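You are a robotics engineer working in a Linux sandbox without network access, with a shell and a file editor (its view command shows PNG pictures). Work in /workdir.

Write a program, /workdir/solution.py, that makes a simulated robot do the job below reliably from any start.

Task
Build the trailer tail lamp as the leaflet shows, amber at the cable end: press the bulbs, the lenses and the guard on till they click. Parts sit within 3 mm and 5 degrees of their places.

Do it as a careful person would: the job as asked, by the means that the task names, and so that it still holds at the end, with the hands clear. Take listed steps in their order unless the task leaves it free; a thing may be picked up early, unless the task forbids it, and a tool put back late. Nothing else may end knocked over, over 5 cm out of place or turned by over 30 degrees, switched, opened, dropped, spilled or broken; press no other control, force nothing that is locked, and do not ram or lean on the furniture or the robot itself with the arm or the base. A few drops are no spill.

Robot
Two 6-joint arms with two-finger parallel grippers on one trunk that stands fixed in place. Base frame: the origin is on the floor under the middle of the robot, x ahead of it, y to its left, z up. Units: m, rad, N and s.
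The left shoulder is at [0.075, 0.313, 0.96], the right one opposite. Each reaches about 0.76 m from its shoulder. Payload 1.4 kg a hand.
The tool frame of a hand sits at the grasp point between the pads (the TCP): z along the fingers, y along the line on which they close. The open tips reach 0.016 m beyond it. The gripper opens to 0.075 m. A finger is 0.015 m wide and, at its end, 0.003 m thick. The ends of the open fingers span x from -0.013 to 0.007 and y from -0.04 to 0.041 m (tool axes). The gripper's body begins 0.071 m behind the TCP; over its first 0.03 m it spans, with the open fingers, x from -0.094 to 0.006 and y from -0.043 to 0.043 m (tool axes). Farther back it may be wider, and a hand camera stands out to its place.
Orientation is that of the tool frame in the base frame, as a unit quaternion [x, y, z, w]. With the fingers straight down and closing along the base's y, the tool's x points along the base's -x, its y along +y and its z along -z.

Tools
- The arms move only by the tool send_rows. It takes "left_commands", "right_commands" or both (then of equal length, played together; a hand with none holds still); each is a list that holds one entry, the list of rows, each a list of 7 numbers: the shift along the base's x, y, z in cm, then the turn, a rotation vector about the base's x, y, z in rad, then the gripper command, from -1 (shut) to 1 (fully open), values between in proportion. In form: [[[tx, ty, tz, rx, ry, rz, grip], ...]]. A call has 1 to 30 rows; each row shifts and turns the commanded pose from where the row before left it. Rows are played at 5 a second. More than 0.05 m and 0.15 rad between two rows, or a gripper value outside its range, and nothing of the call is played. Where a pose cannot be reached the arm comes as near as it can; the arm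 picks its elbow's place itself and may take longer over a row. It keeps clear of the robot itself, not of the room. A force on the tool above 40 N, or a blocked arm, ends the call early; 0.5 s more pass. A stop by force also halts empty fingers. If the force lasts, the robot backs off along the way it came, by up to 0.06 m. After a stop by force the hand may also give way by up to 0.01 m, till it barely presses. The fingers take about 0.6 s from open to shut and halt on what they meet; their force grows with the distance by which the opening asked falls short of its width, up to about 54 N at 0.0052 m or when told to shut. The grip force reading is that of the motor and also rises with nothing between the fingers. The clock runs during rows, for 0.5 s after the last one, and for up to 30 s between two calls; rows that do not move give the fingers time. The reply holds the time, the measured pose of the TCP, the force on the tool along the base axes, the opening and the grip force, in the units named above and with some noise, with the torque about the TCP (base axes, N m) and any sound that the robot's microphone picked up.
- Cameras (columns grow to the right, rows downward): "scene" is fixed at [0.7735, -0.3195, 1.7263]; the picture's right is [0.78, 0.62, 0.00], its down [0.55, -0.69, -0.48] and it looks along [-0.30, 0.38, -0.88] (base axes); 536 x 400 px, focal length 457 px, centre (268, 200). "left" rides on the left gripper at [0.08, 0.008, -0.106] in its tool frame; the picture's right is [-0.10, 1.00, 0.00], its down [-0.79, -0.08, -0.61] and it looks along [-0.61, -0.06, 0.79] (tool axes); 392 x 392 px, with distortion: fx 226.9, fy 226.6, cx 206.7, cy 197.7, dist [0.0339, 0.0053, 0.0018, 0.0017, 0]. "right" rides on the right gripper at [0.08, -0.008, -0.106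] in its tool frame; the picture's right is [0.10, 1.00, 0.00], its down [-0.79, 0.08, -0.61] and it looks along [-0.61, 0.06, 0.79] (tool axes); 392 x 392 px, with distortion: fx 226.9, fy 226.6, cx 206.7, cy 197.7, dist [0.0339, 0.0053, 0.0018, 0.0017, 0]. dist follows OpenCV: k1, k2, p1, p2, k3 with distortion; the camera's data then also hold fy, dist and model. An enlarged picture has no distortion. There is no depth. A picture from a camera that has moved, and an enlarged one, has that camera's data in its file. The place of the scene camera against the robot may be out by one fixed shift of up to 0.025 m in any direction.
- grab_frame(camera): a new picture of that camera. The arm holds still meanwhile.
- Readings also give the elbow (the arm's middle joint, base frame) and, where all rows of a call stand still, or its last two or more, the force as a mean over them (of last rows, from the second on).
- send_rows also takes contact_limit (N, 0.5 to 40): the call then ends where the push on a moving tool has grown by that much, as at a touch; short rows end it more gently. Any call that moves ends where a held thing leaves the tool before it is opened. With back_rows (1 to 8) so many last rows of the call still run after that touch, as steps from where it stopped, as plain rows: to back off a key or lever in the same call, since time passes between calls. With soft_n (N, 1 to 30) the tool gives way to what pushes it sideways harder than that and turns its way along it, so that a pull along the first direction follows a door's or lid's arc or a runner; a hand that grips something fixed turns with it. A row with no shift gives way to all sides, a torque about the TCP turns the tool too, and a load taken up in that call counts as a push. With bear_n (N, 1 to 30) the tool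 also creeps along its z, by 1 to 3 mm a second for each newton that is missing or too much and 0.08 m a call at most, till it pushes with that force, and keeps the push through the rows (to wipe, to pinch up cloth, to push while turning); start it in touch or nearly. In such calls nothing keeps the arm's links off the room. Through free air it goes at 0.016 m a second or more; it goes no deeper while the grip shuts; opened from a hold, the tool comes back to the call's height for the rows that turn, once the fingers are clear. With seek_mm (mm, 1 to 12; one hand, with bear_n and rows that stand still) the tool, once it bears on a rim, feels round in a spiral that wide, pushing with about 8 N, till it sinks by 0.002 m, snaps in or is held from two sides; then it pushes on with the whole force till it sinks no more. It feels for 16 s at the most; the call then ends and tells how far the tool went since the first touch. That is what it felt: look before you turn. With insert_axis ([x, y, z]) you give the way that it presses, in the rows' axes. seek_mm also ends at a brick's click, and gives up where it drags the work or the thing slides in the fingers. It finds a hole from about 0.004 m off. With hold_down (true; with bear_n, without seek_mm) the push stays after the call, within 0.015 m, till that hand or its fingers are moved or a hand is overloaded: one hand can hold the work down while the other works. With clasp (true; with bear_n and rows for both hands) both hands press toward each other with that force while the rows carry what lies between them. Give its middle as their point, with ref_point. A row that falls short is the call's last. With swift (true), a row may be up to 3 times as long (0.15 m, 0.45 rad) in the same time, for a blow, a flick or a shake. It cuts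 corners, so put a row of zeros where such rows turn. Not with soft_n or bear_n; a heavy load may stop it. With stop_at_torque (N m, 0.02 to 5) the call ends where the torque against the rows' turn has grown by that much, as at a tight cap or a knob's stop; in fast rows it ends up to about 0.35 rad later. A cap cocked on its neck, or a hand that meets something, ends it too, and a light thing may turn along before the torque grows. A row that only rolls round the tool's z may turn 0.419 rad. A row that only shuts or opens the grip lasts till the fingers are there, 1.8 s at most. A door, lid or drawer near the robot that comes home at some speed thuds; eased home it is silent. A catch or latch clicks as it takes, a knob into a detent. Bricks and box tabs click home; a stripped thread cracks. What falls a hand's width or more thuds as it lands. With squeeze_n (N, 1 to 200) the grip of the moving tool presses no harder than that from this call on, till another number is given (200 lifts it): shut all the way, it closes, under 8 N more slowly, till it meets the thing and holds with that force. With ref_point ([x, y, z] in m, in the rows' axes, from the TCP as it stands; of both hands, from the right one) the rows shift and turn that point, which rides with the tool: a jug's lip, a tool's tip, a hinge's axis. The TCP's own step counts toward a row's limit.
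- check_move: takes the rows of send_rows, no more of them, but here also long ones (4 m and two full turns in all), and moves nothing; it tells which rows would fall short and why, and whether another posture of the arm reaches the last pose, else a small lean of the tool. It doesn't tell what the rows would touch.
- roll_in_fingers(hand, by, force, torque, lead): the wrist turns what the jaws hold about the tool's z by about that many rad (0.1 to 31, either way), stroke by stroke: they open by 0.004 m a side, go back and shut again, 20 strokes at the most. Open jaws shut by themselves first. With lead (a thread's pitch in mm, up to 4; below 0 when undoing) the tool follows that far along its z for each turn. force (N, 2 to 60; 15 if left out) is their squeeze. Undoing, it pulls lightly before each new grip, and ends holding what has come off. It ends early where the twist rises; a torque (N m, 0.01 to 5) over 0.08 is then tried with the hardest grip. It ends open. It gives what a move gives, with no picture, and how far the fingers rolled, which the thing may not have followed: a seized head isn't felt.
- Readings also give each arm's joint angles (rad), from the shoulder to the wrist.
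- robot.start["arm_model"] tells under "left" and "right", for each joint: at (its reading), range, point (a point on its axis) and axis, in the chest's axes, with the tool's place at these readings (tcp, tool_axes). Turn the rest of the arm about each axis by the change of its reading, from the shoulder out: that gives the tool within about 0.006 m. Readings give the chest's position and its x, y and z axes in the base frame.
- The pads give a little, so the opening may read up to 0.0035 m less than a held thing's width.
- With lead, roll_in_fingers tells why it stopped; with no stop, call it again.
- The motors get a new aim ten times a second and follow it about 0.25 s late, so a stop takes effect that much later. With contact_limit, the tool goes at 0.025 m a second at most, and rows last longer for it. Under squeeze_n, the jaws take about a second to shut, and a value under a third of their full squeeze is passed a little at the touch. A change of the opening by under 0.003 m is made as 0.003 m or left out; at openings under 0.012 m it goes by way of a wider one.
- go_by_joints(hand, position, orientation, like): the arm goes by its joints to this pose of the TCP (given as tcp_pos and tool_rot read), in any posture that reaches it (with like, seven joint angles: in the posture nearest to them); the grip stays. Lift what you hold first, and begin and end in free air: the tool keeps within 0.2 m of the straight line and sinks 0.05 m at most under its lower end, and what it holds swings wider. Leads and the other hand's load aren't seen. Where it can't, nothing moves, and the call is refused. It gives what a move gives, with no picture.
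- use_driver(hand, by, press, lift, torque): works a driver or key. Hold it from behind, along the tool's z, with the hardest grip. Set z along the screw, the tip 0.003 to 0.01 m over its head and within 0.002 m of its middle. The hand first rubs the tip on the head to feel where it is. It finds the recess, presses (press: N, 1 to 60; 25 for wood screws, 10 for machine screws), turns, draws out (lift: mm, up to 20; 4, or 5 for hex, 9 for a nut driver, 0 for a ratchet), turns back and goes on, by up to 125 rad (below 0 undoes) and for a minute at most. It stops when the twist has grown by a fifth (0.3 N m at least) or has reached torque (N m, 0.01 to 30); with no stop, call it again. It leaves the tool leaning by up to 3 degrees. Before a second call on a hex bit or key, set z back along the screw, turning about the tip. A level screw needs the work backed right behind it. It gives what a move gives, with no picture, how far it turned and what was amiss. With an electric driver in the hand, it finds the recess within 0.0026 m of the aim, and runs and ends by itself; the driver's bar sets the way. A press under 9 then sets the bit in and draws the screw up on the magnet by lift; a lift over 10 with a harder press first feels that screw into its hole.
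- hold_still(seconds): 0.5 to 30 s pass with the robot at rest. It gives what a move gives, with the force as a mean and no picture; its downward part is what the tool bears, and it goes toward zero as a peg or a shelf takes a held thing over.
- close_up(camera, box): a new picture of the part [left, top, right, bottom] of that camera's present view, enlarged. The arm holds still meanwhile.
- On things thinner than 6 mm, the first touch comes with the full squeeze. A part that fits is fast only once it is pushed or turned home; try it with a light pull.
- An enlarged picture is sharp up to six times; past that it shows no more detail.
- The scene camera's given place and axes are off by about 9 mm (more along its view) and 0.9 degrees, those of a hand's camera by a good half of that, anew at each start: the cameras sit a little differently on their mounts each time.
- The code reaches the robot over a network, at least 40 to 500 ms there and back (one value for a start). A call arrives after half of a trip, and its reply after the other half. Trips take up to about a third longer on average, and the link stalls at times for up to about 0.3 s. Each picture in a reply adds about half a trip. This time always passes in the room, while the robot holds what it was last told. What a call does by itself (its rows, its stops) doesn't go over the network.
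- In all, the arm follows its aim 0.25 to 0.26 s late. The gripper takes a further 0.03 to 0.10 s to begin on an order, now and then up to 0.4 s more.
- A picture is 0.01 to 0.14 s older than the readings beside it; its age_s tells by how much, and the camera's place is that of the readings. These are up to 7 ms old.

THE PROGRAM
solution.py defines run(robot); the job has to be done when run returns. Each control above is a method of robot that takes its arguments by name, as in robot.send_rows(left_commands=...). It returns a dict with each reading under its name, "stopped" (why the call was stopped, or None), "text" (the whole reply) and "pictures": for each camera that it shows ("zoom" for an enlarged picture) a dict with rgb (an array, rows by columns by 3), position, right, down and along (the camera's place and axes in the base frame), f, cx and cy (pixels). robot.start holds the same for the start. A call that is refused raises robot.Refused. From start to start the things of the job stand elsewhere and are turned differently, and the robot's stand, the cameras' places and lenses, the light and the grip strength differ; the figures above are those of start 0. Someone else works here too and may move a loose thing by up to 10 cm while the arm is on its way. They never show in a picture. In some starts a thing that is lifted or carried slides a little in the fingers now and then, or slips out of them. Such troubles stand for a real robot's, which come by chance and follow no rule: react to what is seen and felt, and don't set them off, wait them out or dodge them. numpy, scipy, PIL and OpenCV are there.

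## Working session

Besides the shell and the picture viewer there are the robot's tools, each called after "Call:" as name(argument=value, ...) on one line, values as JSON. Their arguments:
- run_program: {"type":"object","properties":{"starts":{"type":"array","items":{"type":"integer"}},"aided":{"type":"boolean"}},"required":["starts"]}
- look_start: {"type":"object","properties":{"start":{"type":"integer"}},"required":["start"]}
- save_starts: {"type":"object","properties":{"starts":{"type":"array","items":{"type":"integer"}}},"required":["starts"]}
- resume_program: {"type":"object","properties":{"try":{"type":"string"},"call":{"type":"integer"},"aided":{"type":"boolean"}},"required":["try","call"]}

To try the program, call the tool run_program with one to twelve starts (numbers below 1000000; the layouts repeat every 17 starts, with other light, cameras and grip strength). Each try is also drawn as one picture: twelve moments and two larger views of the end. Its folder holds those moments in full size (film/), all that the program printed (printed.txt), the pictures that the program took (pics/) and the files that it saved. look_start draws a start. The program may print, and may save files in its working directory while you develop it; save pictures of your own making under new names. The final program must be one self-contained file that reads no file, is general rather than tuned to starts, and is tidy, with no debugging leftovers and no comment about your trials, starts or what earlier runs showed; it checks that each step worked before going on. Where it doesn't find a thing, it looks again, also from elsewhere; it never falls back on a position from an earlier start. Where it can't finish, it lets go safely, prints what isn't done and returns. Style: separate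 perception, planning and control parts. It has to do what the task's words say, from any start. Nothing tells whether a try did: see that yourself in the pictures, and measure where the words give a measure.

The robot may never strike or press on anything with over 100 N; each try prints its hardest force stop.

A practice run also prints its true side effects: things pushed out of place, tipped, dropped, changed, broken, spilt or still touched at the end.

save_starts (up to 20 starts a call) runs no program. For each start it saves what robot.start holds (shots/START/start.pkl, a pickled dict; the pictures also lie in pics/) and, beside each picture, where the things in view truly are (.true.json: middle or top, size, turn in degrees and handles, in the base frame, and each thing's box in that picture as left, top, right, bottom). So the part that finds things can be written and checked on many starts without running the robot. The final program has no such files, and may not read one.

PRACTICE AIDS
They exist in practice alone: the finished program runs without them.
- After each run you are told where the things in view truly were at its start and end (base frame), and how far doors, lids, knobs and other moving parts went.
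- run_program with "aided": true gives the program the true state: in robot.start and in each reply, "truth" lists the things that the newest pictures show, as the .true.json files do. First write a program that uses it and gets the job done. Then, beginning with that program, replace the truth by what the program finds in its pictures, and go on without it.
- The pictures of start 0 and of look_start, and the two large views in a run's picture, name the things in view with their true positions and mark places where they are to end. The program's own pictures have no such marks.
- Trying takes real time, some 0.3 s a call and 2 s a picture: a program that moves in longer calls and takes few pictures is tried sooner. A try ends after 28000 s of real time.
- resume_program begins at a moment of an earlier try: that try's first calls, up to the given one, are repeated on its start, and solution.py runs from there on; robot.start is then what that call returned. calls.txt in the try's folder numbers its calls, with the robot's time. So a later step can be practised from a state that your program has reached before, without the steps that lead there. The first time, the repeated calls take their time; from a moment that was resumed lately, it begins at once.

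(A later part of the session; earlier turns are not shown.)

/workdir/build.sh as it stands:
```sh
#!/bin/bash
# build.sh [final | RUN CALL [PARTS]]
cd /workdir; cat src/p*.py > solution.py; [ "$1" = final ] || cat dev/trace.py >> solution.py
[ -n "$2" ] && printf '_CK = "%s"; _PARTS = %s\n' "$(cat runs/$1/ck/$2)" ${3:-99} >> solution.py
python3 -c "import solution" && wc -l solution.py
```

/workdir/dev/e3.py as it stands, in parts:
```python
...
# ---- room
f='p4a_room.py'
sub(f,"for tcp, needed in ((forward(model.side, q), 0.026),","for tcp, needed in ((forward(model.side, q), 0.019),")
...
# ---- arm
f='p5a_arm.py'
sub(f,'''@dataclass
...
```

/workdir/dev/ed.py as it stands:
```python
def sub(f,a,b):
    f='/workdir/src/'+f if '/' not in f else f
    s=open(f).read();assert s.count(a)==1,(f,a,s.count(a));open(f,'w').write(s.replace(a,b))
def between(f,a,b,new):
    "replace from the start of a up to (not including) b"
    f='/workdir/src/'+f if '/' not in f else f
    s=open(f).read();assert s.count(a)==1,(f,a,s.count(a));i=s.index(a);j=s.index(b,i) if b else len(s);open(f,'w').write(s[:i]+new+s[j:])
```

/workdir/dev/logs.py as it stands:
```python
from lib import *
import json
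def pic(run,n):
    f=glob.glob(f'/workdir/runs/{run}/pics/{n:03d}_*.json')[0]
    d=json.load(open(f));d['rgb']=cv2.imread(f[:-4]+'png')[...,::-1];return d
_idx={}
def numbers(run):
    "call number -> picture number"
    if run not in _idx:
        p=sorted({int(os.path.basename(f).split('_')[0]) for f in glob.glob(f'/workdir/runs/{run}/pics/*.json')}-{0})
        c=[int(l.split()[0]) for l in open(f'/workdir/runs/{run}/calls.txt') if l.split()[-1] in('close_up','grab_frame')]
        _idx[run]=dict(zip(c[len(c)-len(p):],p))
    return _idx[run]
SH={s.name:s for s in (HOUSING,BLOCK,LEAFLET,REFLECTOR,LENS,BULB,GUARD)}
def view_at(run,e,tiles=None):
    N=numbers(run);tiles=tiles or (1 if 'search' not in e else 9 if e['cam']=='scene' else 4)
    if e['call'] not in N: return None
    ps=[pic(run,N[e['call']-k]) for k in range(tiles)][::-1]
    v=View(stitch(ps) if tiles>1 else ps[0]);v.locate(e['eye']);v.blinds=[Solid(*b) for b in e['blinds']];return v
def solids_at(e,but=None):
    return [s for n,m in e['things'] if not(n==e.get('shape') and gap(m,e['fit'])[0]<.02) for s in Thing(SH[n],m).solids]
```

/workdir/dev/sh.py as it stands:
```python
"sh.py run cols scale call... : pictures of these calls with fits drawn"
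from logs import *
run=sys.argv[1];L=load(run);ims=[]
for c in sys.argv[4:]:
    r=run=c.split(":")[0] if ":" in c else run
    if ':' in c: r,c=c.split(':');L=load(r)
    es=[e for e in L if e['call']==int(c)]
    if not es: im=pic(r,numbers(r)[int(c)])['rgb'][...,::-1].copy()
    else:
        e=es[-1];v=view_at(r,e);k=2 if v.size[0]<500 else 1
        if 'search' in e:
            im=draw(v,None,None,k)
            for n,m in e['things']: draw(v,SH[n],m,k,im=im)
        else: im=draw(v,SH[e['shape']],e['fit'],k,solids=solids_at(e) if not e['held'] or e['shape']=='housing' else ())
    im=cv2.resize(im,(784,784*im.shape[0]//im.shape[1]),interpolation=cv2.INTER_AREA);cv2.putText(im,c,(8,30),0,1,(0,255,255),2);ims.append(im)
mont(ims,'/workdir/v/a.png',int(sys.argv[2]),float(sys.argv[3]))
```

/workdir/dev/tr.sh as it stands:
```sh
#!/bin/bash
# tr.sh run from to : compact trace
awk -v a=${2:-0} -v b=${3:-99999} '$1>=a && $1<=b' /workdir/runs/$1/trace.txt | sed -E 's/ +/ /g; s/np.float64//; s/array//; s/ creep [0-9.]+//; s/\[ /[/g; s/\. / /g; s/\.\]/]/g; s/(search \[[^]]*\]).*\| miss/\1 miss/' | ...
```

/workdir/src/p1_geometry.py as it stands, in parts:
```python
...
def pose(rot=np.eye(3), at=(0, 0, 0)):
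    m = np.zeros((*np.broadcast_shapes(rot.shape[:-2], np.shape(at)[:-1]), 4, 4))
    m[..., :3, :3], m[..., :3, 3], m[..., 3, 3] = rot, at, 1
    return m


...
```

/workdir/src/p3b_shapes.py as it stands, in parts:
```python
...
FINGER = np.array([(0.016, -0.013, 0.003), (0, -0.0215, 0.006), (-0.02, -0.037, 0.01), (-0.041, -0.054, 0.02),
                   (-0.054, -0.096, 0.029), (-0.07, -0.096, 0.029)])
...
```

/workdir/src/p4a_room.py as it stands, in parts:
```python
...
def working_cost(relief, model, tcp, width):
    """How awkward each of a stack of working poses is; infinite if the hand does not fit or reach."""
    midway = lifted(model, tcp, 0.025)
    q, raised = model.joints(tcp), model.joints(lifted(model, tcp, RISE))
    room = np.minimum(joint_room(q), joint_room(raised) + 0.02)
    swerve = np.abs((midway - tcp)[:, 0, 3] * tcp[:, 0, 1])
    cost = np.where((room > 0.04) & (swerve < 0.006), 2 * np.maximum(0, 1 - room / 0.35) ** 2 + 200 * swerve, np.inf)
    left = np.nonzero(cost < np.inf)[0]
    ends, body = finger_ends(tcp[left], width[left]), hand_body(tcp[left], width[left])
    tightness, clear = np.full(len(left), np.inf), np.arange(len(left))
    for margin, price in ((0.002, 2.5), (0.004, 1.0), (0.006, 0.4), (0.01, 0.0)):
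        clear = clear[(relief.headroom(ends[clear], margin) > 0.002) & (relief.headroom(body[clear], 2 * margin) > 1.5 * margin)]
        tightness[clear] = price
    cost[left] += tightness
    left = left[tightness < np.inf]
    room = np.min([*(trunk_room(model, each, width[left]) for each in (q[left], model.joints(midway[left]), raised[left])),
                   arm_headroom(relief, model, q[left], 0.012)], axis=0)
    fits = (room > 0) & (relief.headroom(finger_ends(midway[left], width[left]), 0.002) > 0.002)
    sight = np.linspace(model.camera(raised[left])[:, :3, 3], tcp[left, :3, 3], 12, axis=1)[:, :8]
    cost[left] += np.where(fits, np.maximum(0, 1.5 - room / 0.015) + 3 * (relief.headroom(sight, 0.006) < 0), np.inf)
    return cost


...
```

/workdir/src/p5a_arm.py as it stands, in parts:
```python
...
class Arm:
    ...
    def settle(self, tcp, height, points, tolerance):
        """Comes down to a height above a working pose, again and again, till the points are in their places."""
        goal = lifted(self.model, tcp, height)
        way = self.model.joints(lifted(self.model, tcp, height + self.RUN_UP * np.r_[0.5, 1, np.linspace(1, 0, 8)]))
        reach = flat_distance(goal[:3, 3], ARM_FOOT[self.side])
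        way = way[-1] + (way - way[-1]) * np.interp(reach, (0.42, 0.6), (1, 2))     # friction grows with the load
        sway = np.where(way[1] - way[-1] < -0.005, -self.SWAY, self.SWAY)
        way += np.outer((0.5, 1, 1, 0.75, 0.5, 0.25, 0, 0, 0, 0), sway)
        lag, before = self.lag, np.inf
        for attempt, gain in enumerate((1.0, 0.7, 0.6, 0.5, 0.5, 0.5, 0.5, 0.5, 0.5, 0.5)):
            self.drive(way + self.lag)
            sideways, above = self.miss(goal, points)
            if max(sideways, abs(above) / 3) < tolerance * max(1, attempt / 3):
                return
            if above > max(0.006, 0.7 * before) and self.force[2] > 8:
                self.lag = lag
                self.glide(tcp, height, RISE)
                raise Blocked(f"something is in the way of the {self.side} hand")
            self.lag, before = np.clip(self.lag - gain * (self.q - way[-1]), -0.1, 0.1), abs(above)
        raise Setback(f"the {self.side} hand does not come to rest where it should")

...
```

```bash
cd /workdir && cat src/p4b_planner.py
```

```text
# ======================================================================================================
# Planning, 2: how each part is held, and how it gets to its seat
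# ======================================================================================================

@dataclass(frozen=True, eq=False)
class Hold:
    tcp: np.ndarray     # in the part's frame
    width: float        # of the part between the pads
    opening: float      # of the jaws, as they come and go
    cost: float = 0.0


def hold(span, height, tilt, along, depth, cost=0.0, lean=np.eye(3)):
    """The hold in which the part's axis, at this height, lies at (along, 0, depth) in the tool frame."""
    tcp = pose(lean @ hand_rot(0, np.radians(tilt)), UP * height) @ pose(at=(-along, 0, -depth))
    return Hold(tcp, *span, cost + min(0.6, 0.2 * ((tilt - 15) / 30) ** 2))


def tip_middle(tilt):
    """Where across the pads to take a thing, so that a leaning hand's lower corner does not reach far below it."""
    return np.interp(tilt, (-30, 0, 30), (-0.007, -0.002, 0.002))


def presses(top, lean=np.eye(3)):
    return [hold((0, 0), top, tilt, 0.005 if tilt < 10 else 0.0065, 0.016, 0.015 * tilt, lean) for tilt in (8, 18, 30, 42)]


def around_cap(globe_hold, slack):
    """A hold on a bulb's globe, widened and centred so that the fingers also pass by its cap."""
    cap = np.concatenate([ring(np.interp(z, *np.transpose(Bulb.CAP)[::-1]), z, 16)[:, :3]
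                          for z in np.linspace(Bulb.FOOT, Bulb.NECK, 12)])
    x, y, z = apply(inverse(globe_hold.tcp), cap).T
    beside = (z < FINGER[0, 0]) & (x < FINGER_FRONT) & (x > np.interp(-z, -FINGER[:, 0], FINGER[:, 1]))
    low, high = y[beside].min(initial=-Bulb.RADIUS), y[beside].max(initial=Bulb.RADIUS)
    return Hold(globe_hold.tcp @ pose(at=(0, (low + high) / 2, 0)), high - low, high - low + slack,
                globe_hold.cost + min(1.5, 150 * (high - low - 2 * Bulb.RADIUS)))


def bulb_holds():
    """Holds on the globe. The steep ones take a lying bulb at one lean of the hand and stand it up at the other."""
    holds = [hold((0.024, 0.034), 0, tilt, -0.004 if tilt > 0 else 0, 0.011, 0.03 * abs(skew) + 0.4 * (tilt < -20),
                  rot_x(np.radians(skew)))
             for tilt in (-35, -31, -27, -12, 0, 15, 30, 45, 50, 55, 62) for skew in (-22, -11, 0, 11, 22)]
    return [each for each in holds if around_cap(each, 0).width < 0.028]


def lying_bulb_holds():
    """Holds for a bulb that lies in a tight place: askew or from end to end, at the pads' edge, with little slack."""
    for tilt, along in itertools.product((-30, -20, -10, 5, 25, 45), (-0.008, -0.003, 0.003)):
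        sine, cosine = np.sin(np.radians(tilt)), np.cos(np.radians(tilt))
        depth = FINGER[0, 0] - (0.0085 - max((FINGER_FRONT - along) * sine, (FINGER[0, 1] - along) * sine)) / cosine
        for azimuth, (slack, price) in itertools.product(circle(32), ((0.01, 0), (0.006, 0.8))) if depth < 0.0135 else ():
            cost = price + 0.5 * (along != -0.003) + 1.7 * abs(np.sin(azimuth))
            yield around_cap(hold((0, 0), 0, tilt, along, depth, cost, rot_y(Bulb.LEAN) @ rot_z(azimuth)), slack)


ACROSS = rot_z(np.pi / 2)
TILTS = (-35, -28, -20, -10, 0, 12, 22, 32, 42, 50, 56)
SIDEWAYS = (-150, -135, -120, -90, -65, 65, 90, 120, 135, 150, 180)
# The guard is taken by its middle crossbar, with the fingers midway between its rails.
GUARD_HOLDS = ((-10, -0.0066, 0.0105), (0, -0.006, 0.0095), (10, -0.004, 0.011), (20, -0.0024, 0.012),
               (30, -0.001, 0.012), (40, 0.001, 0.0115), (50, 0.0033, 0.01), (58, 0.0045, 0.0078))
# A lens that is too far for any hold is drawn nearer by its top; the hand reaches farthest when it lies on its side.
DRAGS = [Hold(pose(hand_rot(0, np.radians(tilt)) @ rot_z(roll * np.pi / 2), (beyond, 0, Lens.HEIGHT))
              @ pose(at=(0.003, -0.003 * roll, -FINGER[0, 0])), 0, 0, 200 * (0.012 - beyond))
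         for tilt in (55, 62, 68, 72, 76) for roll in (-1, 1) for beyond in (0.012, 0.006, 0)]


@dataclass(frozen=True, eq=False)
class Method:
    """How a kind of part is fitted. Heights are those of its origin in the housing's frame."""
    seat: float
    release: float      # where it is let go
    entry: float        # where it is lined up, just clear of its seat's rim
    squeeze: float
    holds: list
    spare_holds: list   # only good for laying it down elsewhere
    presses: list       # the shut fingers on its top
    turns: np.ndarray   # about its own axis, that make no difference


METHODS = {
    REFLECTOR: Method(0.018, 0.029, 0.039, 20, [hold((0.046, 0.059), 0.0185, tilt, tip_middle(tilt), 0.01) for tilt in TILTS],
                      [hold((0.046, 0.059), 0.011, tilt, -0.002, 0.01) for tilt in SIDEWAYS], [], circle(72)),
    BULB: Method(0.046, 0.054, 0.065, 15, bulb_holds(), list(lying_bulb_holds()), presses(Bulb.RADIUS), circle(72)),
    LENS: Method(0.022, 0.025, 0.045, 25,
                 [hold((0.056, 0.07), 0.026, tilt, tip_middle(tilt) / 2, 0.007) for tilt in TILTS]
                 + [hold((0.054, 0.07), 0.036, 59, -0.004, 0.008, 1)],
                 [hold((0.056, 0.07), 0.02, tilt, -0.002, 0.007) for tilt in SIDEWAYS], presses(Lens.HEIGHT), circle(72)),
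    GUARD: Method(0.018, 0.02, 0.038, 40, [hold((0.006, 0.024), 0.057, *place, lean=ACROSS) for place in GUARD_HOLDS],
                  [], presses(Guard.HEIGHT, ACROSS), circle(2))}


@dataclass
class Move:
    """A way for one arm to meet a part: the part's pose, turned about its own axis to suit, and the hold."""
    cost: float
    side: str
    part: np.ndarray
    hold: Hold

    @property
    def tcp(self):
        return self.part @ self.hold.tcp


def cheapest(moves):
    return min((move for move in moves if move.cost < np.inf), key=lambda move: move.cost, default=None)


class Planner:
    RELAY = 2.5     # the cost of setting a part down and taking it anew

    def __init__(self, bench, models):
        self.bench, self.models = bench, models
        self.failures = []      # hand poses that did not work

    def relief(self, but=()):
        return Relief(self.bench.bulk(but) + ([] if self.bench.stock(LEAFLET) else self.leaflet_room()))

    def behind_housing(self):
        """The housing's frame, turned so that y runs away from the robot."""
        housing = self.bench.housing.pose
        return housing @ pose(rot_z(0 if housing[:2, 1] @ housing[:2, 3] > 0 else np.pi))

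    def leaflet_room(self):
        """The places behind the housing in which the leaflet may stand, for as long as it has not been seen."""
        places = self.behind_housing() @ pose(at=[(x, y, 0) for x in (-0.2, 0, 0.2) for y in (0.15, 0.25)])
        seen = np.reshape([thing.middle for thing in self.bench.loose], (-1, 3))
        return [LEAFLET.solids[0].placed(m) for m in places if (LEAFLET.solids[0].distance(apply(inverse(m), seen)) > 0.04).all()]

    def penalty(self, side, tcp):
        """What it costs to use an arm that is not calibrated, or hand poses like those that have failed."""
        cost = 0.0 if self.models[side].ready else 3.0
        for failed_side, failed in self.failures:
            distance, angle = gap(tcp, failed)
            cost = cost + (failed_side == side) * (distance < 0.04) * np.maximum(0, 1.2 - 2 * angle)
        return cost

    def options(self, side, relief, method, holds, poses):
        """For each pose of a part (all lying alike) and each hold: the least cost, and the part's pose turned to suit."""
        turns = pose(rot_z(method.turns))
        grips = turns @ np.array([each.tcp for each in holds])[:, None]
        widths = np.array([each.opening for each in holds])
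        first = poses[0] @ grips
        lowest = apply(first, finger_points(widths[:, None], (0.016,)))[..., 2].min(-1)
        h, t = np.nonzero((lowest > BENCH_Z + 0.002) & (first[..., 2, 2] < -0.3) & (np.abs(first[..., 2, 1]) < 0.45))
        table = np.full((len(poses), *grips.shape[:2]), np.inf)
        for row, m in zip(table, poses):
            tcp = m @ grips[h, t]
            row[h, t] = working_cost(relief, self.models[side], tcp, widths[h]) + 2 * np.abs(tcp[:, 2, 1]) + self.penalty(side, tcp)
        return table.min(2), poses[:, None] @ turns[table.argmin(2)]

    def transfers(self, relief, method, poses, seat):
        """For each arm, pose of the part and hold: the cost of taking it and putting it straight on its seat."""
        costs = {}
        for side in SIDES:
            put = self.options(side, relief, method, method.holds, seat[None])[0][0]
            useful = np.nonzero(put < np.inf)[0]
            costs[side] = np.full((len(poses), len(put)), np.inf)
            if len(useful):
                holds = [method.holds[k] for k in useful]
                costs[side][:, useful] = (self.options(side, relief, method, holds, poses)[0]
                                          + put[useful] + [each.cost for each in holds])
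        return costs

    def free_spots(self, relief, count=14):
        """Free places among the things, spread evenly, from the one nearest to the housing on."""
        centre = self.bench.housing.pose[:3, 3]
        points = centre + np.array([*itertools.product(*[np.arange(-0.45, 0.45, 0.02)] * 2, [0.0])])
        points = points[(self.bench.beyond_ground(points) < -0.01) & (relief.headroom(points[:, None], 0.06) > -0.001)]
        away = np.linalg.norm(points - centre, axis=1)
        spots = []
        while len(points) and len(spots) < count:
            spots.append(points[away.argmin()])
            apart = np.linalg.norm(points - spots[-1], axis=1) > 0.08
            points, away = points[apart], away[apart]
        return spots

    def relays(self, relief, part, seat):
        """Ways to lay a part down, as stacks of poses that lie alike, each with the cost of going on to its seat."""
        method, spots = METHODS[part.shape], self.free_spots(relief)
        if part.shape is BULB:
            ways = [BULB.rests[1::2]]
        else:
            ways = [part.shape.rests] + ([part.shape.falls[1][::3]] if part.pose[2, 2] < -0.5 else [])
        for rests in ways if spots and part.shape is not GUARD else []:
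            poses = (pose(at=spots)[:, None] @ np.array(rests)).reshape(-1, 4, 4)
            onward = np.min([costs.min(1) for costs in self.transfers(relief, method, poses, seat).values()], axis=0)
            onward += self.RELAY + 2 * gap(poses, seat)[0]
            if (onward < np.inf).any():
                yield poses[onward < np.inf], onward[onward < np.inf]

    def fetch(self, parts, seat):
        """The part that is easiest to bring to a seat, and the move that takes it; None if there is none."""
        method, choices = METHODS[parts[0].shape], []
        reliefs = [self.relief(but=[part]) for part in parts]
        for part, relief in zip(parts, reliefs):
            for side, costs in self.transfers(relief, method, part.pose[None], seat).items():
                choices.append((costs.min(), part, relief, side, method.holds[costs.argmin()]))
        if min(choice[0] for choice in choices) > self.RELAY + 2:
            relays = list(self.relays(self.relief(), parts[0], seat))
            for (part, relief), side in itertools.product(zip(parts, reliefs), SIDES):
                holds = method.holds + method.spare_holds
                take = self.options(side, relief, method, holds, part.pose[None])[0][0] + [each.cost for each in holds]
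                easiest = [k for k in np.argsort(take)[:8] if take[k] < np.inf]
                holds = [holds[k] for k in easiest]
                for poses, onward in relays if holds else []:
                    costs = (self.options(side, relief, method, holds, poses)[0] + onward[:, None]).min(0) + take[easiest]
                    choices.append((costs.min(), part, relief, side, holds[costs.argmin()]))
        cost, part, relief, side, chosen = min(choices, key=lambda choice: choice[0])
        if cost == np.inf:
            return None
        turned_part = self.options(side, relief, method, [chosen], part.pose[None])[1][0, 0]
        return part, Move(cost, side, turned_part, chosen)

    def drag(self, lenses):
        """A far lens, the move that sets shut fingers on it, and the shift that draws it nearer; None if there is none."""
        choices = []
        for lens, side, swerve in itertools.product(lenses, SIDES, (0, -0.5, 0.5)):
            way = (ARM_FOOT[side] - lens.middle) * (1, 1, 0)
            if np.linalg.norm(way) < 0.68 or lens.pose[2, 2] < 0.9:
                continue
            relief, shift = self.relief(but=[lens]), rot_z(swerve) @ unit(way) * 0.06
            if relief.headroom(lens.pose[:3, 3] + np.outer((0.5, 1), shift), Lens.RADIUS + 0.006) > -0.001:
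                for m, each in itertools.product(pose(rot_z(heading(-way) + np.linspace(-0.6, 0.6, 7)), lens.pose[:3, 3]), DRAGS):
                    tcp = shifted(m @ each.tcp, np.outer((0, 0.5, 1), shift))
                    cost = working_cost(relief, self.models[side], tcp, np.zeros(3)).max() + self.penalty(side, tcp[0])
                    choices.append((lens, Move(cost + each.cost + abs(swerve), side, m, each), shift))
        return min((choice for choice in choices if choice[1].cost < np.inf), key=lambda choice: choice[1].cost, default=None)

    def meet(self, part, holds, but=()):
        """The easiest move that meets a part in one of these holds; None if there is none."""
        relief, moves = self.relief(but=[part, *but]), []
        for side in SIDES:
            costs, poses = self.options(side, relief, METHODS[part.shape], holds, part.pose[None])
            moves += [Move(cost + each.cost, side, m, each) for cost, m, each in zip(costs[0], poses[0], holds)]
        return cheapest(moves)

    def clear_away(self, parts):
        """A neighbour that keeps the hands from one of the parts, and the move that takes it; None if there is none."""
        def take(part, but=()):
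            return self.meet(part, METHODS[part.shape].holds + METHODS[part.shape].spare_holds, but)

        for part in parts:
            for other in self.bench.parts_near(part.middle, 0.1) if take(part) is None else []:
                move = other not in parts and take(part, but=[other]) and take(other)
                if move:
                    return other, move
        return None

    def put(self, side, part, held, seat):
        """The move that puts a held part on its seat. If need be, the fingers may come to touch what is round it."""
        costs, poses = self.options(side, self.relief(), METHODS[part.shape], [held], shifted(seat, np.outer((0, 0.0035), UP)))
        costs = costs[:, 0] + (0, 1.5)
        return Move(costs.min(), side, pose(poses[costs.argmin(), 0, :3, :3], seat[:3, 3]), held)

    def lay_down(self, side, part, held, seat):
        """The move that lays a held part where it is best taken anew; None if there is none."""
        method, relief, moves = METHODS[part.shape], self.relief(), []
        for poses, onward in self.relays(relief, part, seat):
            costs, turned_poses = self.options(side, relief, method, [held], poses)
            costs = costs[:, 0] + onward
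            moves.append(Move(costs.min(), side, turned_poses[costs.argmin(), 0], held))
        return cheapest(moves)

    def set_aside(self, side, part, held):
        """The move that lets a held part go just over the bench, as nearly at rest as the hold allows; None if there is none."""
        relief, points = self.relief(), part.shape.points
        poses = pose(hand_rot(circle(36)[:, None], np.radians(TILTS)).reshape(-1, 3, 3) @ held.tcp[:3, :3].T)
        lowest = apply(poses, points)[..., 2].min(1)
        drop = np.maximum(0, lowest + 0.003 - finger_ends(poses @ held.tcp, held.opening)[..., 2].min(1))
        lean = np.abs(np.arccos(np.clip(poses[:, 2, 2], -1, 1)) - np.arccos(part.shape.rests[-1][2, 2]))
        moves = []
        for spot in [*self.free_spots(relief), part.pose[:3, 3]]:
            placed = shifted(poses, (*spot[:2], BENCH_Z) + np.outer(drop - lowest, UP))
            costs = working_cost(relief, self.models[side], placed @ held.tcp, np.full(len(poses), held.opening))
            for margin, price in ((0.004, np.inf), (0.012, 4), (0.03, 2), (0.05, 1)):
                costs[relief.headroom(apply(placed, points), margin) < -0.001] += price
            costs += 10 * lean + 300 * drop + self.penalty(side, placed @ held.tcp)
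            costs += 200 * np.maximum(0, self.bench.beyond_ground(apply(placed, points)).max(1) - 0.03)
            moves.append(Move(costs.min(), side, placed[costs.argmin()], held))
        return cheapest(moves)

    def press(self, part):
        """The move that sets shut fingers on a part's top; None if there is none."""
        return self.meet(part, METHODS[part.shape].presses)

    def chances(self, shapes):
        """How likely it is that a missing thing of one of these shapes is at each point of the search grid."""
        bench, chances = self.bench, 0
        for shape in shapes:
            hints, spread = [thing.middle for thing in bench.lost if thing.shape is shape], 0.07
            if not hints and shape in (LEAFLET, GUARD, BLOCK, BULB):
                hints = [apply(self.behind_housing(), (0, {LEAFLET: 0.25, GUARD: 0.11}.get(shape, -0.11), 0))]
                spread = 0.1
            elif not hints:
                hints, spread = [thing.middle for thing in [bench.housing, *bench.stock(shape)]], 0.13
            prior = np.exp(-np.linalg.norm(SEARCH_GRID[:, None] - hints, axis=2).min(1) / spread)
            chances = chances + prior / prior.sum()
        free = Relief(bench.solids(but=bench.stock(GUARD))).headroom(SEARCH_GRID[:, None], 0.01) > -0.03
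        return chances * free * 0.1 ** bench.looks

    def viewpoint(self, points, weights, sides=SIDES, used=()):
        """The arm and the posture that see most of some weighted points, unlike the camera places already used.

        Also the middle of what is looked at. None if there is no such posture.
        """
        near = np.linalg.norm(points[:, None] - points, axis=2) < 0.11
        near = near[(near @ weights).argmax()]
        middle, relief, choices = np.average(points[near], 0, weights[near]), self.relief(), []
        for side in sides:
            model = self.models[side]
            for q in viewpoints(relief, model, middle, np.array([0.26, 0.32, 0.38, 0.45])):
                camera = model.camera(q)
                worth = weights @ clearness(camera, points, [solid.placed(model.foot) for solid in TRUNK[:1]])
                worth *= 0.5 ** sum(np.linalg.norm(camera[:3, 3] - eye) < 0.1 for eye in used)
                choices.append((worth * (1 if model.ready else 0.2), side, q))
        return (*max(choices, key=lambda choice: choice[0])[1:], middle) if choices else None

    def sighting_postures(self, side, start, count):
        """Postures, as unlike as can be, from which the housing is seen; in the order of a short tour from start."""
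        relief, model = self.relief(), self.models[side]
        points = apply(self.bench.housing.pose, [(x, 0, 0.03) for x in (-0.07, 0, 0.07)])
        pool = np.concatenate([viewpoints(relief, model, point, np.array([0.2, 0.24, 0.28])) for point in points])
        chosen = [start]
        for _ in range(min(count, len(pool))):
            apart = np.linalg.norm((pool[:, None] - chosen) * (1.5, 1.2, 1, 1, 1, 0.7), axis=2).min(1)
            chosen.append(pool[apart.argmax()])
        tour = [chosen.pop(0)]
        while chosen:
            tour.append(chosen.pop(np.linalg.norm(np.array(chosen) - tour[-1], axis=1).argmin()))
        return tour[1:]
```

```bash
cd /workdir && W=170 dev/tr.sh 032_start50 480 735 | grep -v "scene guard" | cut -c1-150 | awk '/FIT lens red -0.034/{skip=1} /FIT lens red 0.034/{skip=0} !skip'
```

```text
 480 === FIT lens amber -0.102 t=1244
 480 FETCH right cost 0.6 tilt 42 az 65 at [638 -233 740] w 56
 483 fit lens sup 0.76 q 0.85 [4 0.6 1.3] [10 -5 -8]
 488 miss 2.2/5.1 1.2/-0.5 1.4/1.7 0.6/2.4 |
 488 fit lens sup 0.74 q 0.83 [-0.4 -0 1.3] [3 0 8]
 491 miss v 2.1/-2.3 2.1/-2.3
 491 shut 55.2
 493 fit lens sup 0.73 q 0.83 [0.2 -0.7 0.5] [-6 -5 4]
 493 fit lens sup 0.72 q 0.82 [0 -1 0.6] [-6 -6 12]
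 493 in hand [2.2 0.2 1.8 -9.6 -3.3 13.4]
 493 PUT right cost 0.4 tilt 42 az 101 at [337 145 765] w 56
 496 fit housing sup 0.69 q 0.18 [-1.7 -1.6 3.2] [-1 -17 8]
 497 fit lens sup 0.60 q 0.76 [0.1 0.1 -0 ] [-1 -5 2]
 497 fit lens sup 0.64 q 0.78 [0.2 -0.1 0.2] [3 -1 10]
 497 in hand [2.2 0.2 1.8 -9.6 -3.3 13.4]
 500 miss 0.6/10.2 0.6/-0.1 |
 500 fit lens sup 0.65 q 0.78 [0.4 -0.5 0.2] [7 2 5]
 500 fit lens sup 0.75 q 0.84 [0.3 -0.7 0.1] [3 2 0]
 500 in hand [2.2 0.2 1.8 -9.6 -3.3 13.4]
 502 miss v 3.0/5.5 3.0/5.5
 502 !!! SETBACK the lens did not go into its seat
 502 PUT right cost 1.0 tilt 42 az 52 at [334 143 765] w 56
 505 fit housing sup 0.53 q 0.18 [-1.9 0.1 -0.2] [-7 10 -3]
 506 fit lens sup 0.59 q 0.77 [-0.6 -0.7 -0.5] [-34 25 1]
 506 fit lens sup 0.61 q 0.78 [-0.7 -1 -0.4] [-35 25 8]
 506 in hand [2.3 -0.1 1.4 -9.5 -45.3 14.8]
 509 miss 1.4/4.5 0.4/-0.9 |
 509 fit lens sup 0.71 q 0.82 [-0.1 -0.2 0.3] [22 -13 -3]
 509 fit lens sup 0.72 q 0.83 [-0.2 -0.3 0.4] [26 -14 -8]
 509 in hand [2.3 -0.1 1.4 -9.5 -45.3 14.8]
 512 miss v 1.3/1.4 1.7/-0.2 1.7/-0.2
 512 fit lens sup 0.59 q 0.71 [0.1 0.4 0.7] [31 -22 1]
 512 fit lens sup 0.56 q 0.69 [-0.1 0.2 0.6] [30 -19 3]
 512 in hand [2.3 -0.1 1.4 -9.5 -45.3 14.8]
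 515 miss 1.7/-0.2 1.6/-0.7 1.6/-0.7
 515 PRESS left cost 0.1 tilt 8 az -47 at [333 144 762] w 0
 521 fit housing sup 0.91 q 0.71 [1.1 0.3 0.4] [5 -2 -2]
 522 shut 0.0
 533 miss 2.0/-0.0 1.8/0.4 0.8/-0.2 |
 533 TEXT ['heard: snap']
 534 push -0.6,-0.0,-1.3(1,-0,5) -0.5,0.5,-1.8(-1,1,8) -0.8,0.1,-2.1(-1,0,10) -0.6,0.3,-2.4(-1,2,11) -0.4,0.3,-2.4(-0,-0,14) -0.7,0.1,-2.6(-0,1,16) -1
 587 === FIT lens red 0.034 t=1526
 587 FETCH right cost 1.3 tilt 49 az -8 at [740 -192 740] w 56
 593 fit lens sup 0.72 q 0.81 [8.3 0.3 4.2] [3 0 -37]
 593 FETCH right cost 1.3 tilt 50 az 9 at [749 -191 740] w 56
 596 fit lens sup 0.75 q 0.83 [0.3 1.4 4.6] [7 -2 30]
 600 miss 0.7/3.9 1.7/1.8 0.8/-2.3 |
 600 fit lens sup 0.64 q 0.78 [-0.7 -0 5.2] [-7 -13 -7]
 603 miss v 1.2/0.5 1.2/0.5
 603 shut 55.0
 605 fit lens sup 0.76 q 0.86 [-0.5 -0.1 -0.6] [14 -24 1]
 605 fit lens sup 0.77 q 0.87 [-0.6 -0.1 -0.5] [15 -26 10]
 605 in hand [-1.1 0.2 -0.2 1.9 23.3 -4.8]
 605 PUT right cost 1.0 tilt 50 az -22 at [426 43 765] w 56
 608 fit housing sup 0.80 q 0.31 [-6.9 5.1 5.9] [26 -1 6]
 609 fit lens sup 0.69 q 0.82 [-0.3 -0.2 0.1] [1 3 1]
 609 fit lens sup 0.67 q 0.81 [-0.4 -0.1 0.2] [4 3 13]
 609 in hand [-1.1 0.2 -0.2 1.9 23.3 -4.8]
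 616 miss 2.4/3.0 0.9/-0.4 1.2/0.8 1.1/-2.1 1.4/0.7 0.2/0.0 |
 616 fit lens sup 0.66 q 0.73 [-0.8 -0.1 0.1] [-2 9 0]
 616 fit lens sup 0.70 q 0.75 [-1.5 0.1 -0 ] [-3 22 -2]
 616 in hand [-1.1 0.2 -0.2 1.9 23.3 -4.8]
 619 miss v 2.0/10.7 4.5/10.1(-2,-1,7N) 4.5/10.1(-2,-1,7N)
 619 !!! SETBACK the lens did not go into its seat
 619 PUT right cost 0.4 tilt 50 az 102 at [419 48 765] w 56
 623 fit housing sup 0.78 q 0.40 [5.7 -5.4 -0.1] [-5 -3 -5]
 624 fit lens sup 0.56 q 0.67 [-0.3 0.3 0.4] [20 20 3]
 624 fit lens sup 0.55 q 0.67 [-0.3 0.5 0.4] [24 18 30]
 624 in hand [-1.2 0.3 0.3 14 47.5 -14.5]
 629 miss 1.1/2.9 1.8/-1.8 0.7/-0.9 0.4/-1.0 |
 629 fit lens sup 0.66 q 0.78 [0.2 -0.3 -0.6] [-30 -12 1]
 629 fit lens sup 0.73 q 0.83 [0.3 -0.5 -0.7] [-36 -17 3]
 629 in hand [-1.2 0.3 0.3 14 47.5 -14.5]
 631 miss v 3.1/3.0 3.1/3.0
 631 !!! SETBACK the lens did not go into its seat
 631 PUT right cost 1.4 tilt 50 az 127 at [424 43 765] w 56
 633 fit housing sup 0.73 q 0.49 [-1.4 0.4 -0.6] [2 -0 -6]
 634 fit lens sup 0.67 q 0.74 [0.2 0.2 -0 ] [-4 -13 -4]
 634 fit lens sup 0.71 q 0.75 [0.3 0.3 -0.1] [-5 -16 -19]
 634 in hand [-0.9 0.2 -0 5.3 36.4 -11.3]
 642 miss 1.9/4.6 2.0/-1.5 1.1/1.3 1.5/0.7 1.0/0.9 1.5/0.5 0.3/0.6 |
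 642 fit lens sup 0.69 q 0.81 [0.9 -0.2 0.1] [-0 -9 -1]
 642 fit lens sup 0.65 q 0.79 [1 -0.5 0.1] [-2 -8 -2]
 642 in hand [-0.9 0.2 -0 5.3 36.4 -11.3]
 644 miss v 3.4/0.3 3.4/0.3
 644 fit lens sup 0.68 q 0.53 [-0.4 1.1 0.5] [-9 -10 -1]
 644 fit lens sup 0.70 q 0.55 [-1.1 1.9 0.5] [-8 -11 -3]
 644 in hand [0.5 0.4 -0.9 3.2 23.2 -9.9]
 647 miss 4.5/0.8 3.5/0.5 3.5/0.5
 647 PRESS left cost 0.1 tilt 8 az -48 at [423 43 762] w 0
 653 fit housing sup 0.88 q 0.59 [1.9 -0.6 0.7] [8 -3 2]
 654 shut 0.0
 668 miss 2.1/5.1 1.4/1.1 2.8/-1.9 1.0/-1.2 1.4/1.4 2.0/-3.3 0.7/-2.6 |
 668 TEXT ['heard: snap']
 669 push 0.4,-0.8,-1.7(3,-2,5) 0.1,-0.5,-2.1(3,-3,8) 0.3,0.0,-2.5(0,0,8) -0.6,-0.4,-3.0(-2,2,11) -0.3,-0.2,-3.4(2,-1,14) 0.5,0.4,-4.8(-3,2,16) 1.2,-1
 670 === FIT lens clear 0.102 t=1761
 670 FETCH right cost 0.7 tilt 49 az 21 at [697 -21 740] w 56
 676 fit lens sup 0.88 q 0.86 [4.7 1.4 3.1] [1 4 32]
 679 miss 1.4/3.4 0.9/0.2 |
 679 fit lens sup 0.82 q 0.82 [1.3 0.8 4.5] [-1 -0 -13]
 679 FETCH right cost 0.7 tilt 50 az 22 at [703 -19 740] w 56
 683 fit lens sup 0.88 q 0.86 [0.9 0.1 6.1] [0 0 24]
 687 miss 3.6/21.1 3.3/2.6 0.6/1.3 |
 687 fit lens sup 0.88 q 0.86 [-0.5 -0.2 4.5] [-2 -1 -22]
 689 miss 0.6/0.8 |
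 689 fit lens sup 0.89 q 0.86 [-0.9 -0.2 4.4] [-2 -1 2]
 693 miss v 1.1/1.2 2.3/-3.7 2.3/-3.7
 693 shut 55.1
 695 fit lens sup 0.92 q 0.90 [0.3 -0.1 0.9] [16 -29 -1]
 695 in hand [2.6 0.3 1 0.7 35.8 -8.2]
 695 PUT right cost 0.4 tilt 50 az 101 at [470 -8 765] w 56
 699 fit housing sup 0.75 q 0.56 [1.9 -2.4 2.4] [13 -28 -1]
 700 fit lens sup 0.86 q 0.75 [0.3 -0 -0.1] [-2 -9 -2]
 700 in hand [2.6 0.3 1 0.7 35.8 -8.2]
 702 miss 0.5/0.9 |
 702 fit lens sup 0.76 q 0.68 [0.1 -0.2 -0 ] [-5 3 -0]
 702 fit lens sup 0.76 q 0.68 [0.1 -0.3 -0 ] [-6 3 -1]
 702 in hand [2.6 0.3 1 0.7 35.8 -8.2]
 704 miss v 3.6/4.5 3.6/4.5
 704 !!! SETBACK the lens did not go into its seat
 704 PUT right cost 1.0 tilt 50 az -23 at [472 -11 765] w 56
 708 fit housing sup 0.77 q 0.11 [-1.8 3 1.6] [13 6 -7]
 709 fit lens sup 0.89 q 0.84 [-0.4 -0.2 0.4] [-4 -5 1]
 709 in hand [2.6 0.3 1.6 1.1 42 -6.4]
 711 miss 0.1/1.7 |
 711 fit lens sup 0.88 q 0.78 [-0.5 -0 -0.1] [6 2 -1]
 711 in hand [2.6 0.3 1.6 1.1 42 -6.4]
 714 miss v 1.0/1.3 1.1/0.2 1.1/0.2
 714 fit lens sup 0.94 q 0.40 [-0.5 -0.3 -0.3] [11 15 -1]
 714 in hand [2.6 0.3 1.6 1.1 42 -6.4]
 717 miss 1.1/0.2 1.4/0.4 1.4/0.4
 717 PRESS right cost 0.2 tilt 8 az 36 at [470 -8 762] w 0
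 720 fit housing sup 0.91 q 0.58 [1.4 0.3 -0 ] [-3 -6 6]
 721 shut 0.0
 733 miss 0.7/-4.0 0.2/-0.2(5,5,0N) |
 733 TEXT ['heard: snap']
 734 push -0.3,0.1,0.3(8,5,6) -0.5,0.3,-0.3(5,4,7) -0.5,-0.5,-1.2(-6,-2,6) -0.4,-0.3,-1.7(5,4,10) -0.5,-0.4,-2.3(2,2,13) -0.9,-0.3,-3.1(-5,-2,13) -0.8
 735 === FIT guard 0.0 t=1920
 735 FETCH left cost 0.0 tilt 10 az 39 at [492 133 740] w 6
```

```bash
cd /workdir/dev && export OMP_NUM_THREADS=1 && python3 sh.py 032_start50 3 0.55 496 505 608 623 633 699 && sed -n 36,48p trace.py | cut -c1-420
```

```text
    fit = _best_fit(view, shape, starts, reach, spread, solids, finest, favour, jaws)
    if not view.arm and not _S.get('quiet'):
        _say('    scene guard %.2f' % fit.support, _mm(fit.pose[:3, 3] - starts[1][:3, 3]))
        _LOG.append(dict(call=_S['robot'].n, cam='scene', eye=view.pose, shape='guard', starts=starts, fit=fit.pose, support=fit.support, blinds=[], held=False, things=[(t.shape.name, t.pose) for t in _S['scout'].bench.things()], robot=[(s.points, s.planes) for s in _S['scout'].robot_solids()]))
    elif not _S.get('quiet'):
        m = starts[len(starts) // 2]
        _say('    fit', shape.name, 'sup %.2f q %.2f' % (fit.support, fit.quality), _mm(fit.pose[:3, 3] - m[:3, 3]), _mm(rot_log(fit.pose[:3, :3] @ m[:3, :3].T)).round(), 'creep %.1f' % (1000 * gap(view.given, forward(view.arm.side, _S['scout'].arms[view.arm.side].q) @ view.arm.given_mount)[0]))
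        _LOG.append(dict(call=_S['robot'].n, cam=view.arm.side, eye=view.pose, q=view.q, shape=shape.name, starts=starts, reach=reach, spread=spread, finest=finest, favour=favour, fit=fit.pose, support=fit.support, quality=fit.quality,
                         blinds=[(s.points, s.planes) for s in view.blinds], things=[(t.shape.name, t.pose) for t in _S['scout'].bench.things()], truth=_S['robot'].truth,
                         held=_S['scout'].arms[view.arm.side].load is not None, tcp=_S['scout'].arms[view.arm.side].tcp))
    return fit
def _quiet(f):
    def g(*a, **k):
```

View /workdir/v/a.png

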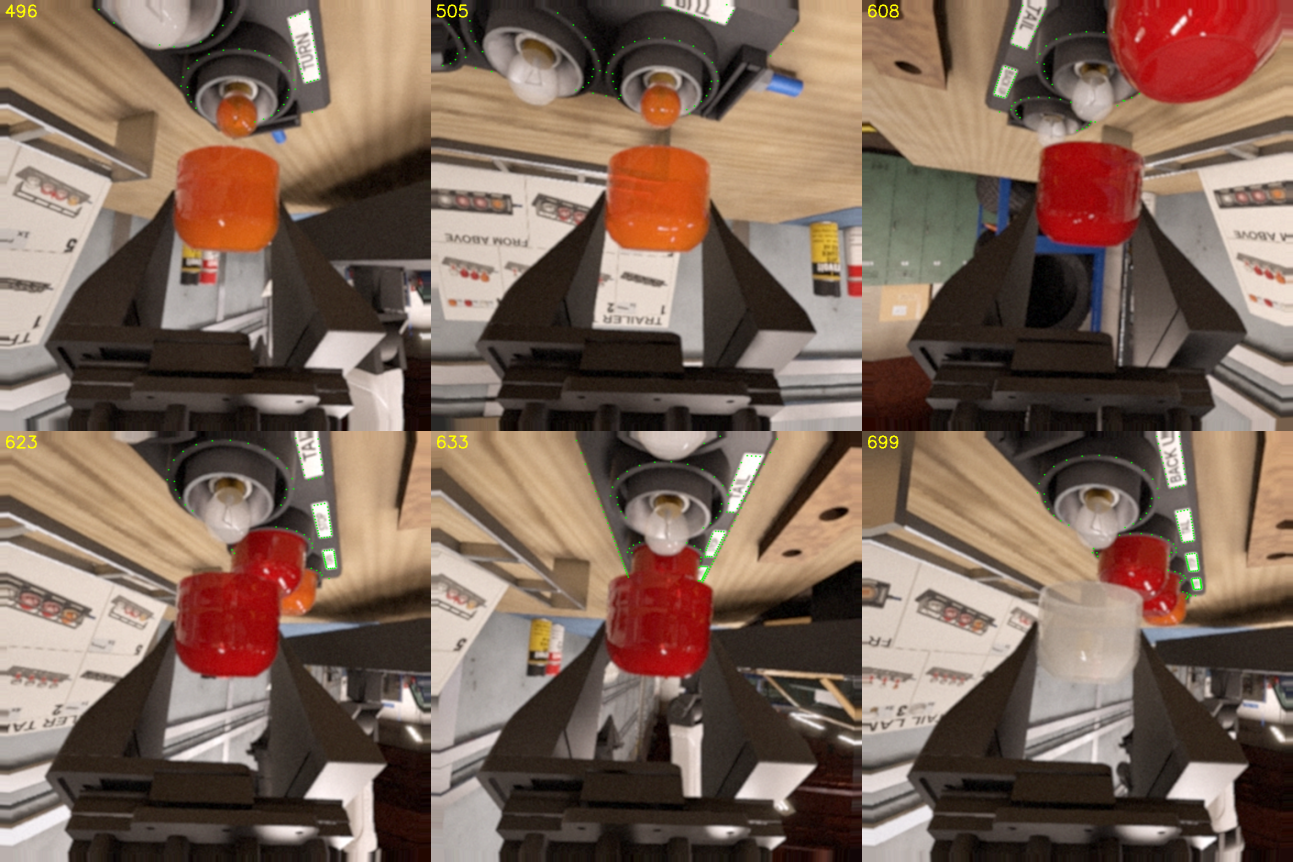

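```bash
cd /workdir/dev && cat > e5.py <<'E'
from ed import *
sub('p4b_planner.py','pose(at=(0.003, -0.003 * roll, -FINGER[0, 0]))','pose(at=(0.003, 0.003 * roll, -FINGER[0, 0]))')
sub('p5a_arm.py','''        way += np.outer((0.5, 1, 1''','''        sway[1] = min(0, way[-1, 1] - way[1, 1] - 0.05)     # near full stretch the shoulder hardly turns on the way down
        way += np.outer((0.5, 1, 1''')
sub('p4a_room.py','''    cost = np.where((room > 0.04) & (swerve < 0.006), 2 * np.maximum(0, 1 - room / 0.35) ** 2 + 200 * swerve, np.inf)
''','''    cost = 2 * np.maximum(0, 1 - room / 0.35) ** 2 + 2 * np.maximum(0, 1 - q[:, 2]) + 200 * swerve
    cost = np.where((room > 0.04) & (swerve < 0.006), cost, np.inf)
''')
E
python3 e5.py; cd ..; W=170 dev/tr.sh 032_start46 284 530 | grep -v "scene guard" | grep -v "  miss" | cut -c1-170 | head -90
```

```text
 284 === FIT bulb clear 0.034 t=613
 284 FETCH left cost 6.7 tilt 20 az -92 at [255 90 752] w 38
 288 fit bulb sup 0.78 q 0.75 [-0.4 -0.3 0.5] [-1 -2 2]
 291 miss 2.4/3.5 0.8/-1.1 |
 291 fit bulb sup 0.87 q 0.79 [0.1 -0.1 0.2] [-1 -2 -1]
 294 miss v 0.5/-0.5 0.5/-0.5
 294 TEXT ['stopped in row 1 (left hand): the held thing left the tool; the commanded pose is now the measured one']
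 294 !!! SETBACK the left arm was stopped: stopped in row 1 (left hand): the held thing left the tool; the commanded pose is now the measured one
 294 FETCH right cost 7.1 tilt 45 az 112 at [254 90 752] w 27
 301 fit bulb sup 0.16 q 0.15 [5.7 -28.6 -1.3] [-0 -0 -22]
 301 !!! LOST bulb [254.5 89.9 752 ]
 309 search [262 78 760] miss ['bulbclear'] cpu 16
 315 search [370 129 760] miss ['bulbclear'] cpu 16
 321 search [340 195 760] miss ['bulbclear'] cpu 16
 327 search [356 174 760] miss ['bulbclear'] cpu 15
 338 search [407 67 760] miss ['bulbclear'] cpu 18
 344 search [410 70 760] miss ['bulbclear'] cpu 16
 350 search [412 71 760] miss ['bulbclear'] cpu 15
 356 search [469 -8 760] miss ['bulbclear'] cpu 16
 364 search [233 -111 760] miss ['bulbclear'] cpu 18
 371 search [258 429 760] miss ['bulbclear'] cpu 14
 378 search [448 -16 760] miss ['bulbclear'] cpu 16
 386 search [447 -11 760] miss ['bulbclear'] cpu 17
 391 search [247 -123 760] miss ['bulbclear'] cpu 16
 398 search [234 486 760] miss ['bulbclear'] cpu 18
 398 FETCH left cost 7.9 tilt -10 az 3 at [185 151 752] w 37
 403 fit bulb sup 0.04 q 0.08 [3.4 -11 0 ] [-0 -0 -18]
 403 !!! LOST bulb [185.1 150.6 752 ]
 409 search [260 80 760] miss ['bulbclear'] cpu 17
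 414 search [243 89 760] miss [] cpu 18
 414 FETCH left cost 7.8 tilt -20 az -59 at [231 88 752] w 40
 418 fit bulb sup 0.91 q 0.82 [-1.3 0.6 -0.6] [0 -1 -1]
 420 miss 0.8/1.8 |
 420 fit bulb sup 0.94 q 0.82 [-0.1 -0.3 -0.3] [-0 -0 1]
 423 miss v 0.6/0.8 0.6/0.8
 423 shut 39.9
 425 fit bulb sup 0.95 q 0.82 [0.6 0.5 1 ] [0 -3 -0]
 425 in hand [-0.7 -0.6 -0.3 -3.5 5.7 -1.7]
 425 PUT left cost inf tilt -15 az -167 at [429 42 794] w 40
 425 LAY left cost 3.8 tilt -6 az 74 at [337 377 752] w 40
 429 fit bulb sup 0.94 q 0.86 [0 -0 -0.1] [-1 0 -2]
 429 in hand [-0.7 -0.6 -0.3 -3.5 5.7 -1.7]
 435 miss 1.6/0.3 | v 2.4/1.5 1.6/-0.2 1.6/-0.2 1.7/-1.2
 435 FETCH left cost 0.4 tilt -23 az -30 at [337 377 752] w 24
 440 fit bulb sup 0.93 q 0.88 [6.7 11.4 -0.6] [-1 -2 216]
 440 FETCH left cost 3.5 tilt 5 az -17 at [344 389 752] w 24
 444 fit bulb sup 1.00 q 0.96 [1.2 0.1 -1.3] [-2 -6 2]
 447 miss 2.2/2.6 0.1/0.7 |
 447 fit bulb sup 1.00 q 0.95 [-0.4 -0.1 -1.3] [-0 -1 -1]
 450 miss v 1.4/0.2 1.4/0.2
 450 shut 23.5
 452 fit bulb sup 0.98 q 0.92 [-0.9 -0.2 0.4] [10 2 -21]
 452 in hand [-1.8 -0.3 0.3 3.8 -5.4 -21.5]
 452 PUT left cost inf tilt 83 az 130 at [429 42 794] w 24
 452 LAY left cost 3.4 tilt 5 az 89 at [257 297 752] w 24
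 455 fit bulb sup 0.99 q 0.93 [0 0 -0] [2 2 -7]
 455 in hand [-1.8 -0.3 0.3 3.8 -5.4 -21.5]
 460 miss 1.0/0.1 | v 0.6/0.7 0.6/0.7 0.6/-0.3
 460 FETCH left cost 0.3 tilt -28 az 89 at [257 297 752] w 24
 464 fit bulb sup 0.96 q 0.87 [-13.8 -1.9 -0.4] [-1 -0 198]
 464 FETCH left cost 3.9 tilt -10 az -78 at [243 295 752] w 24
 469 fit bulb sup 0.93 q 0.81 [1.4 -1.1 -0.7] [-0 0 6]
 472 miss 1.1/1.5 0.4/-0.3 |
 472 fit bulb sup 0.91 q 0.79 [-0.1 -0.2 -0.9] [1 1 2]
 475 miss v 1.5/0.1 1.5/0.1
 475 shut 23.3
 477 fit bulb sup 0.94 q 0.78 [-0.7 0.4 0.1] [8 0 9]
 477 in hand [0 -0.2 -0.5 -1.5 -3 9.1]
 477 PUT left cost inf tilt -89 az -49 at [429 42 794] w 24
 477 LAY left cost 3.4 tilt -9 az -90 at [257 297 752] w 24
 480 fit bulb sup 0.92 q 0.76 [0 0.1 0.3] [3 1 1]
 480 in hand [0 -0.2 -0.5 -1.5 -3 9.1]
 485 miss 1.7/1.0 | v 1.3/0.8 1.3/0.8 1.0/-0.1
 485 FETCH left cost 0.3 tilt -28 az 89 at [257 297 752] w 24
 490 fit bulb sup 0.95 q 0.88 [-4 -0.1 -0.7] [-7 0 67]
 493 miss 1.6/0.4 0.5/1.2 |
 493 fit bulb sup 0.94 q 0.88 [0.2 0.4 -0.8] [-7 0 3]
 496 miss v 0.8/-0.0 0.8/-0.0
 496 shut 22.7
 498 fit bulb sup 0.95 q 0.87 [-0.1 0.4 0.8] [-8 -5 26]
 498 in hand [0.3 -0.3 0.5 -20.4 -0.3 9.6]
 498 PUT left cost 0.0 tilt 50 az -19 at [429 42 794] w 24
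 502 fit housing sup 0.68 q 0.32 [-1.3 -0.4 -0.5] [10 3 4]
 503 fit bulb sup 0.93 q 0.86 [0.1 0.1 -0 ] [-1 4 -1]
 503 in hand [0.3 -0.3 0.5 -20.4 -0.3 9.6]
 505 miss 0.4/0.9 |
 505 fit bulb sup 0.96 q 0.86 [-0.3 0.2 0.1] [-1 3 0]
 505 in hand [0.3 -0.3 0.5 -20.4 -0.3 9.6]
 509 miss v 0.4/1.1 0.4/1.1 0.4/1.0 0.4/1.0
 509 fit bulb sup 0.90 q 0.65 [-0.1 0.2 0.1] [4 8 1]
```

```bash
cd /workdir && ./build.sh && python3 -c "import solution"
```

```text
2407 solution.py
```

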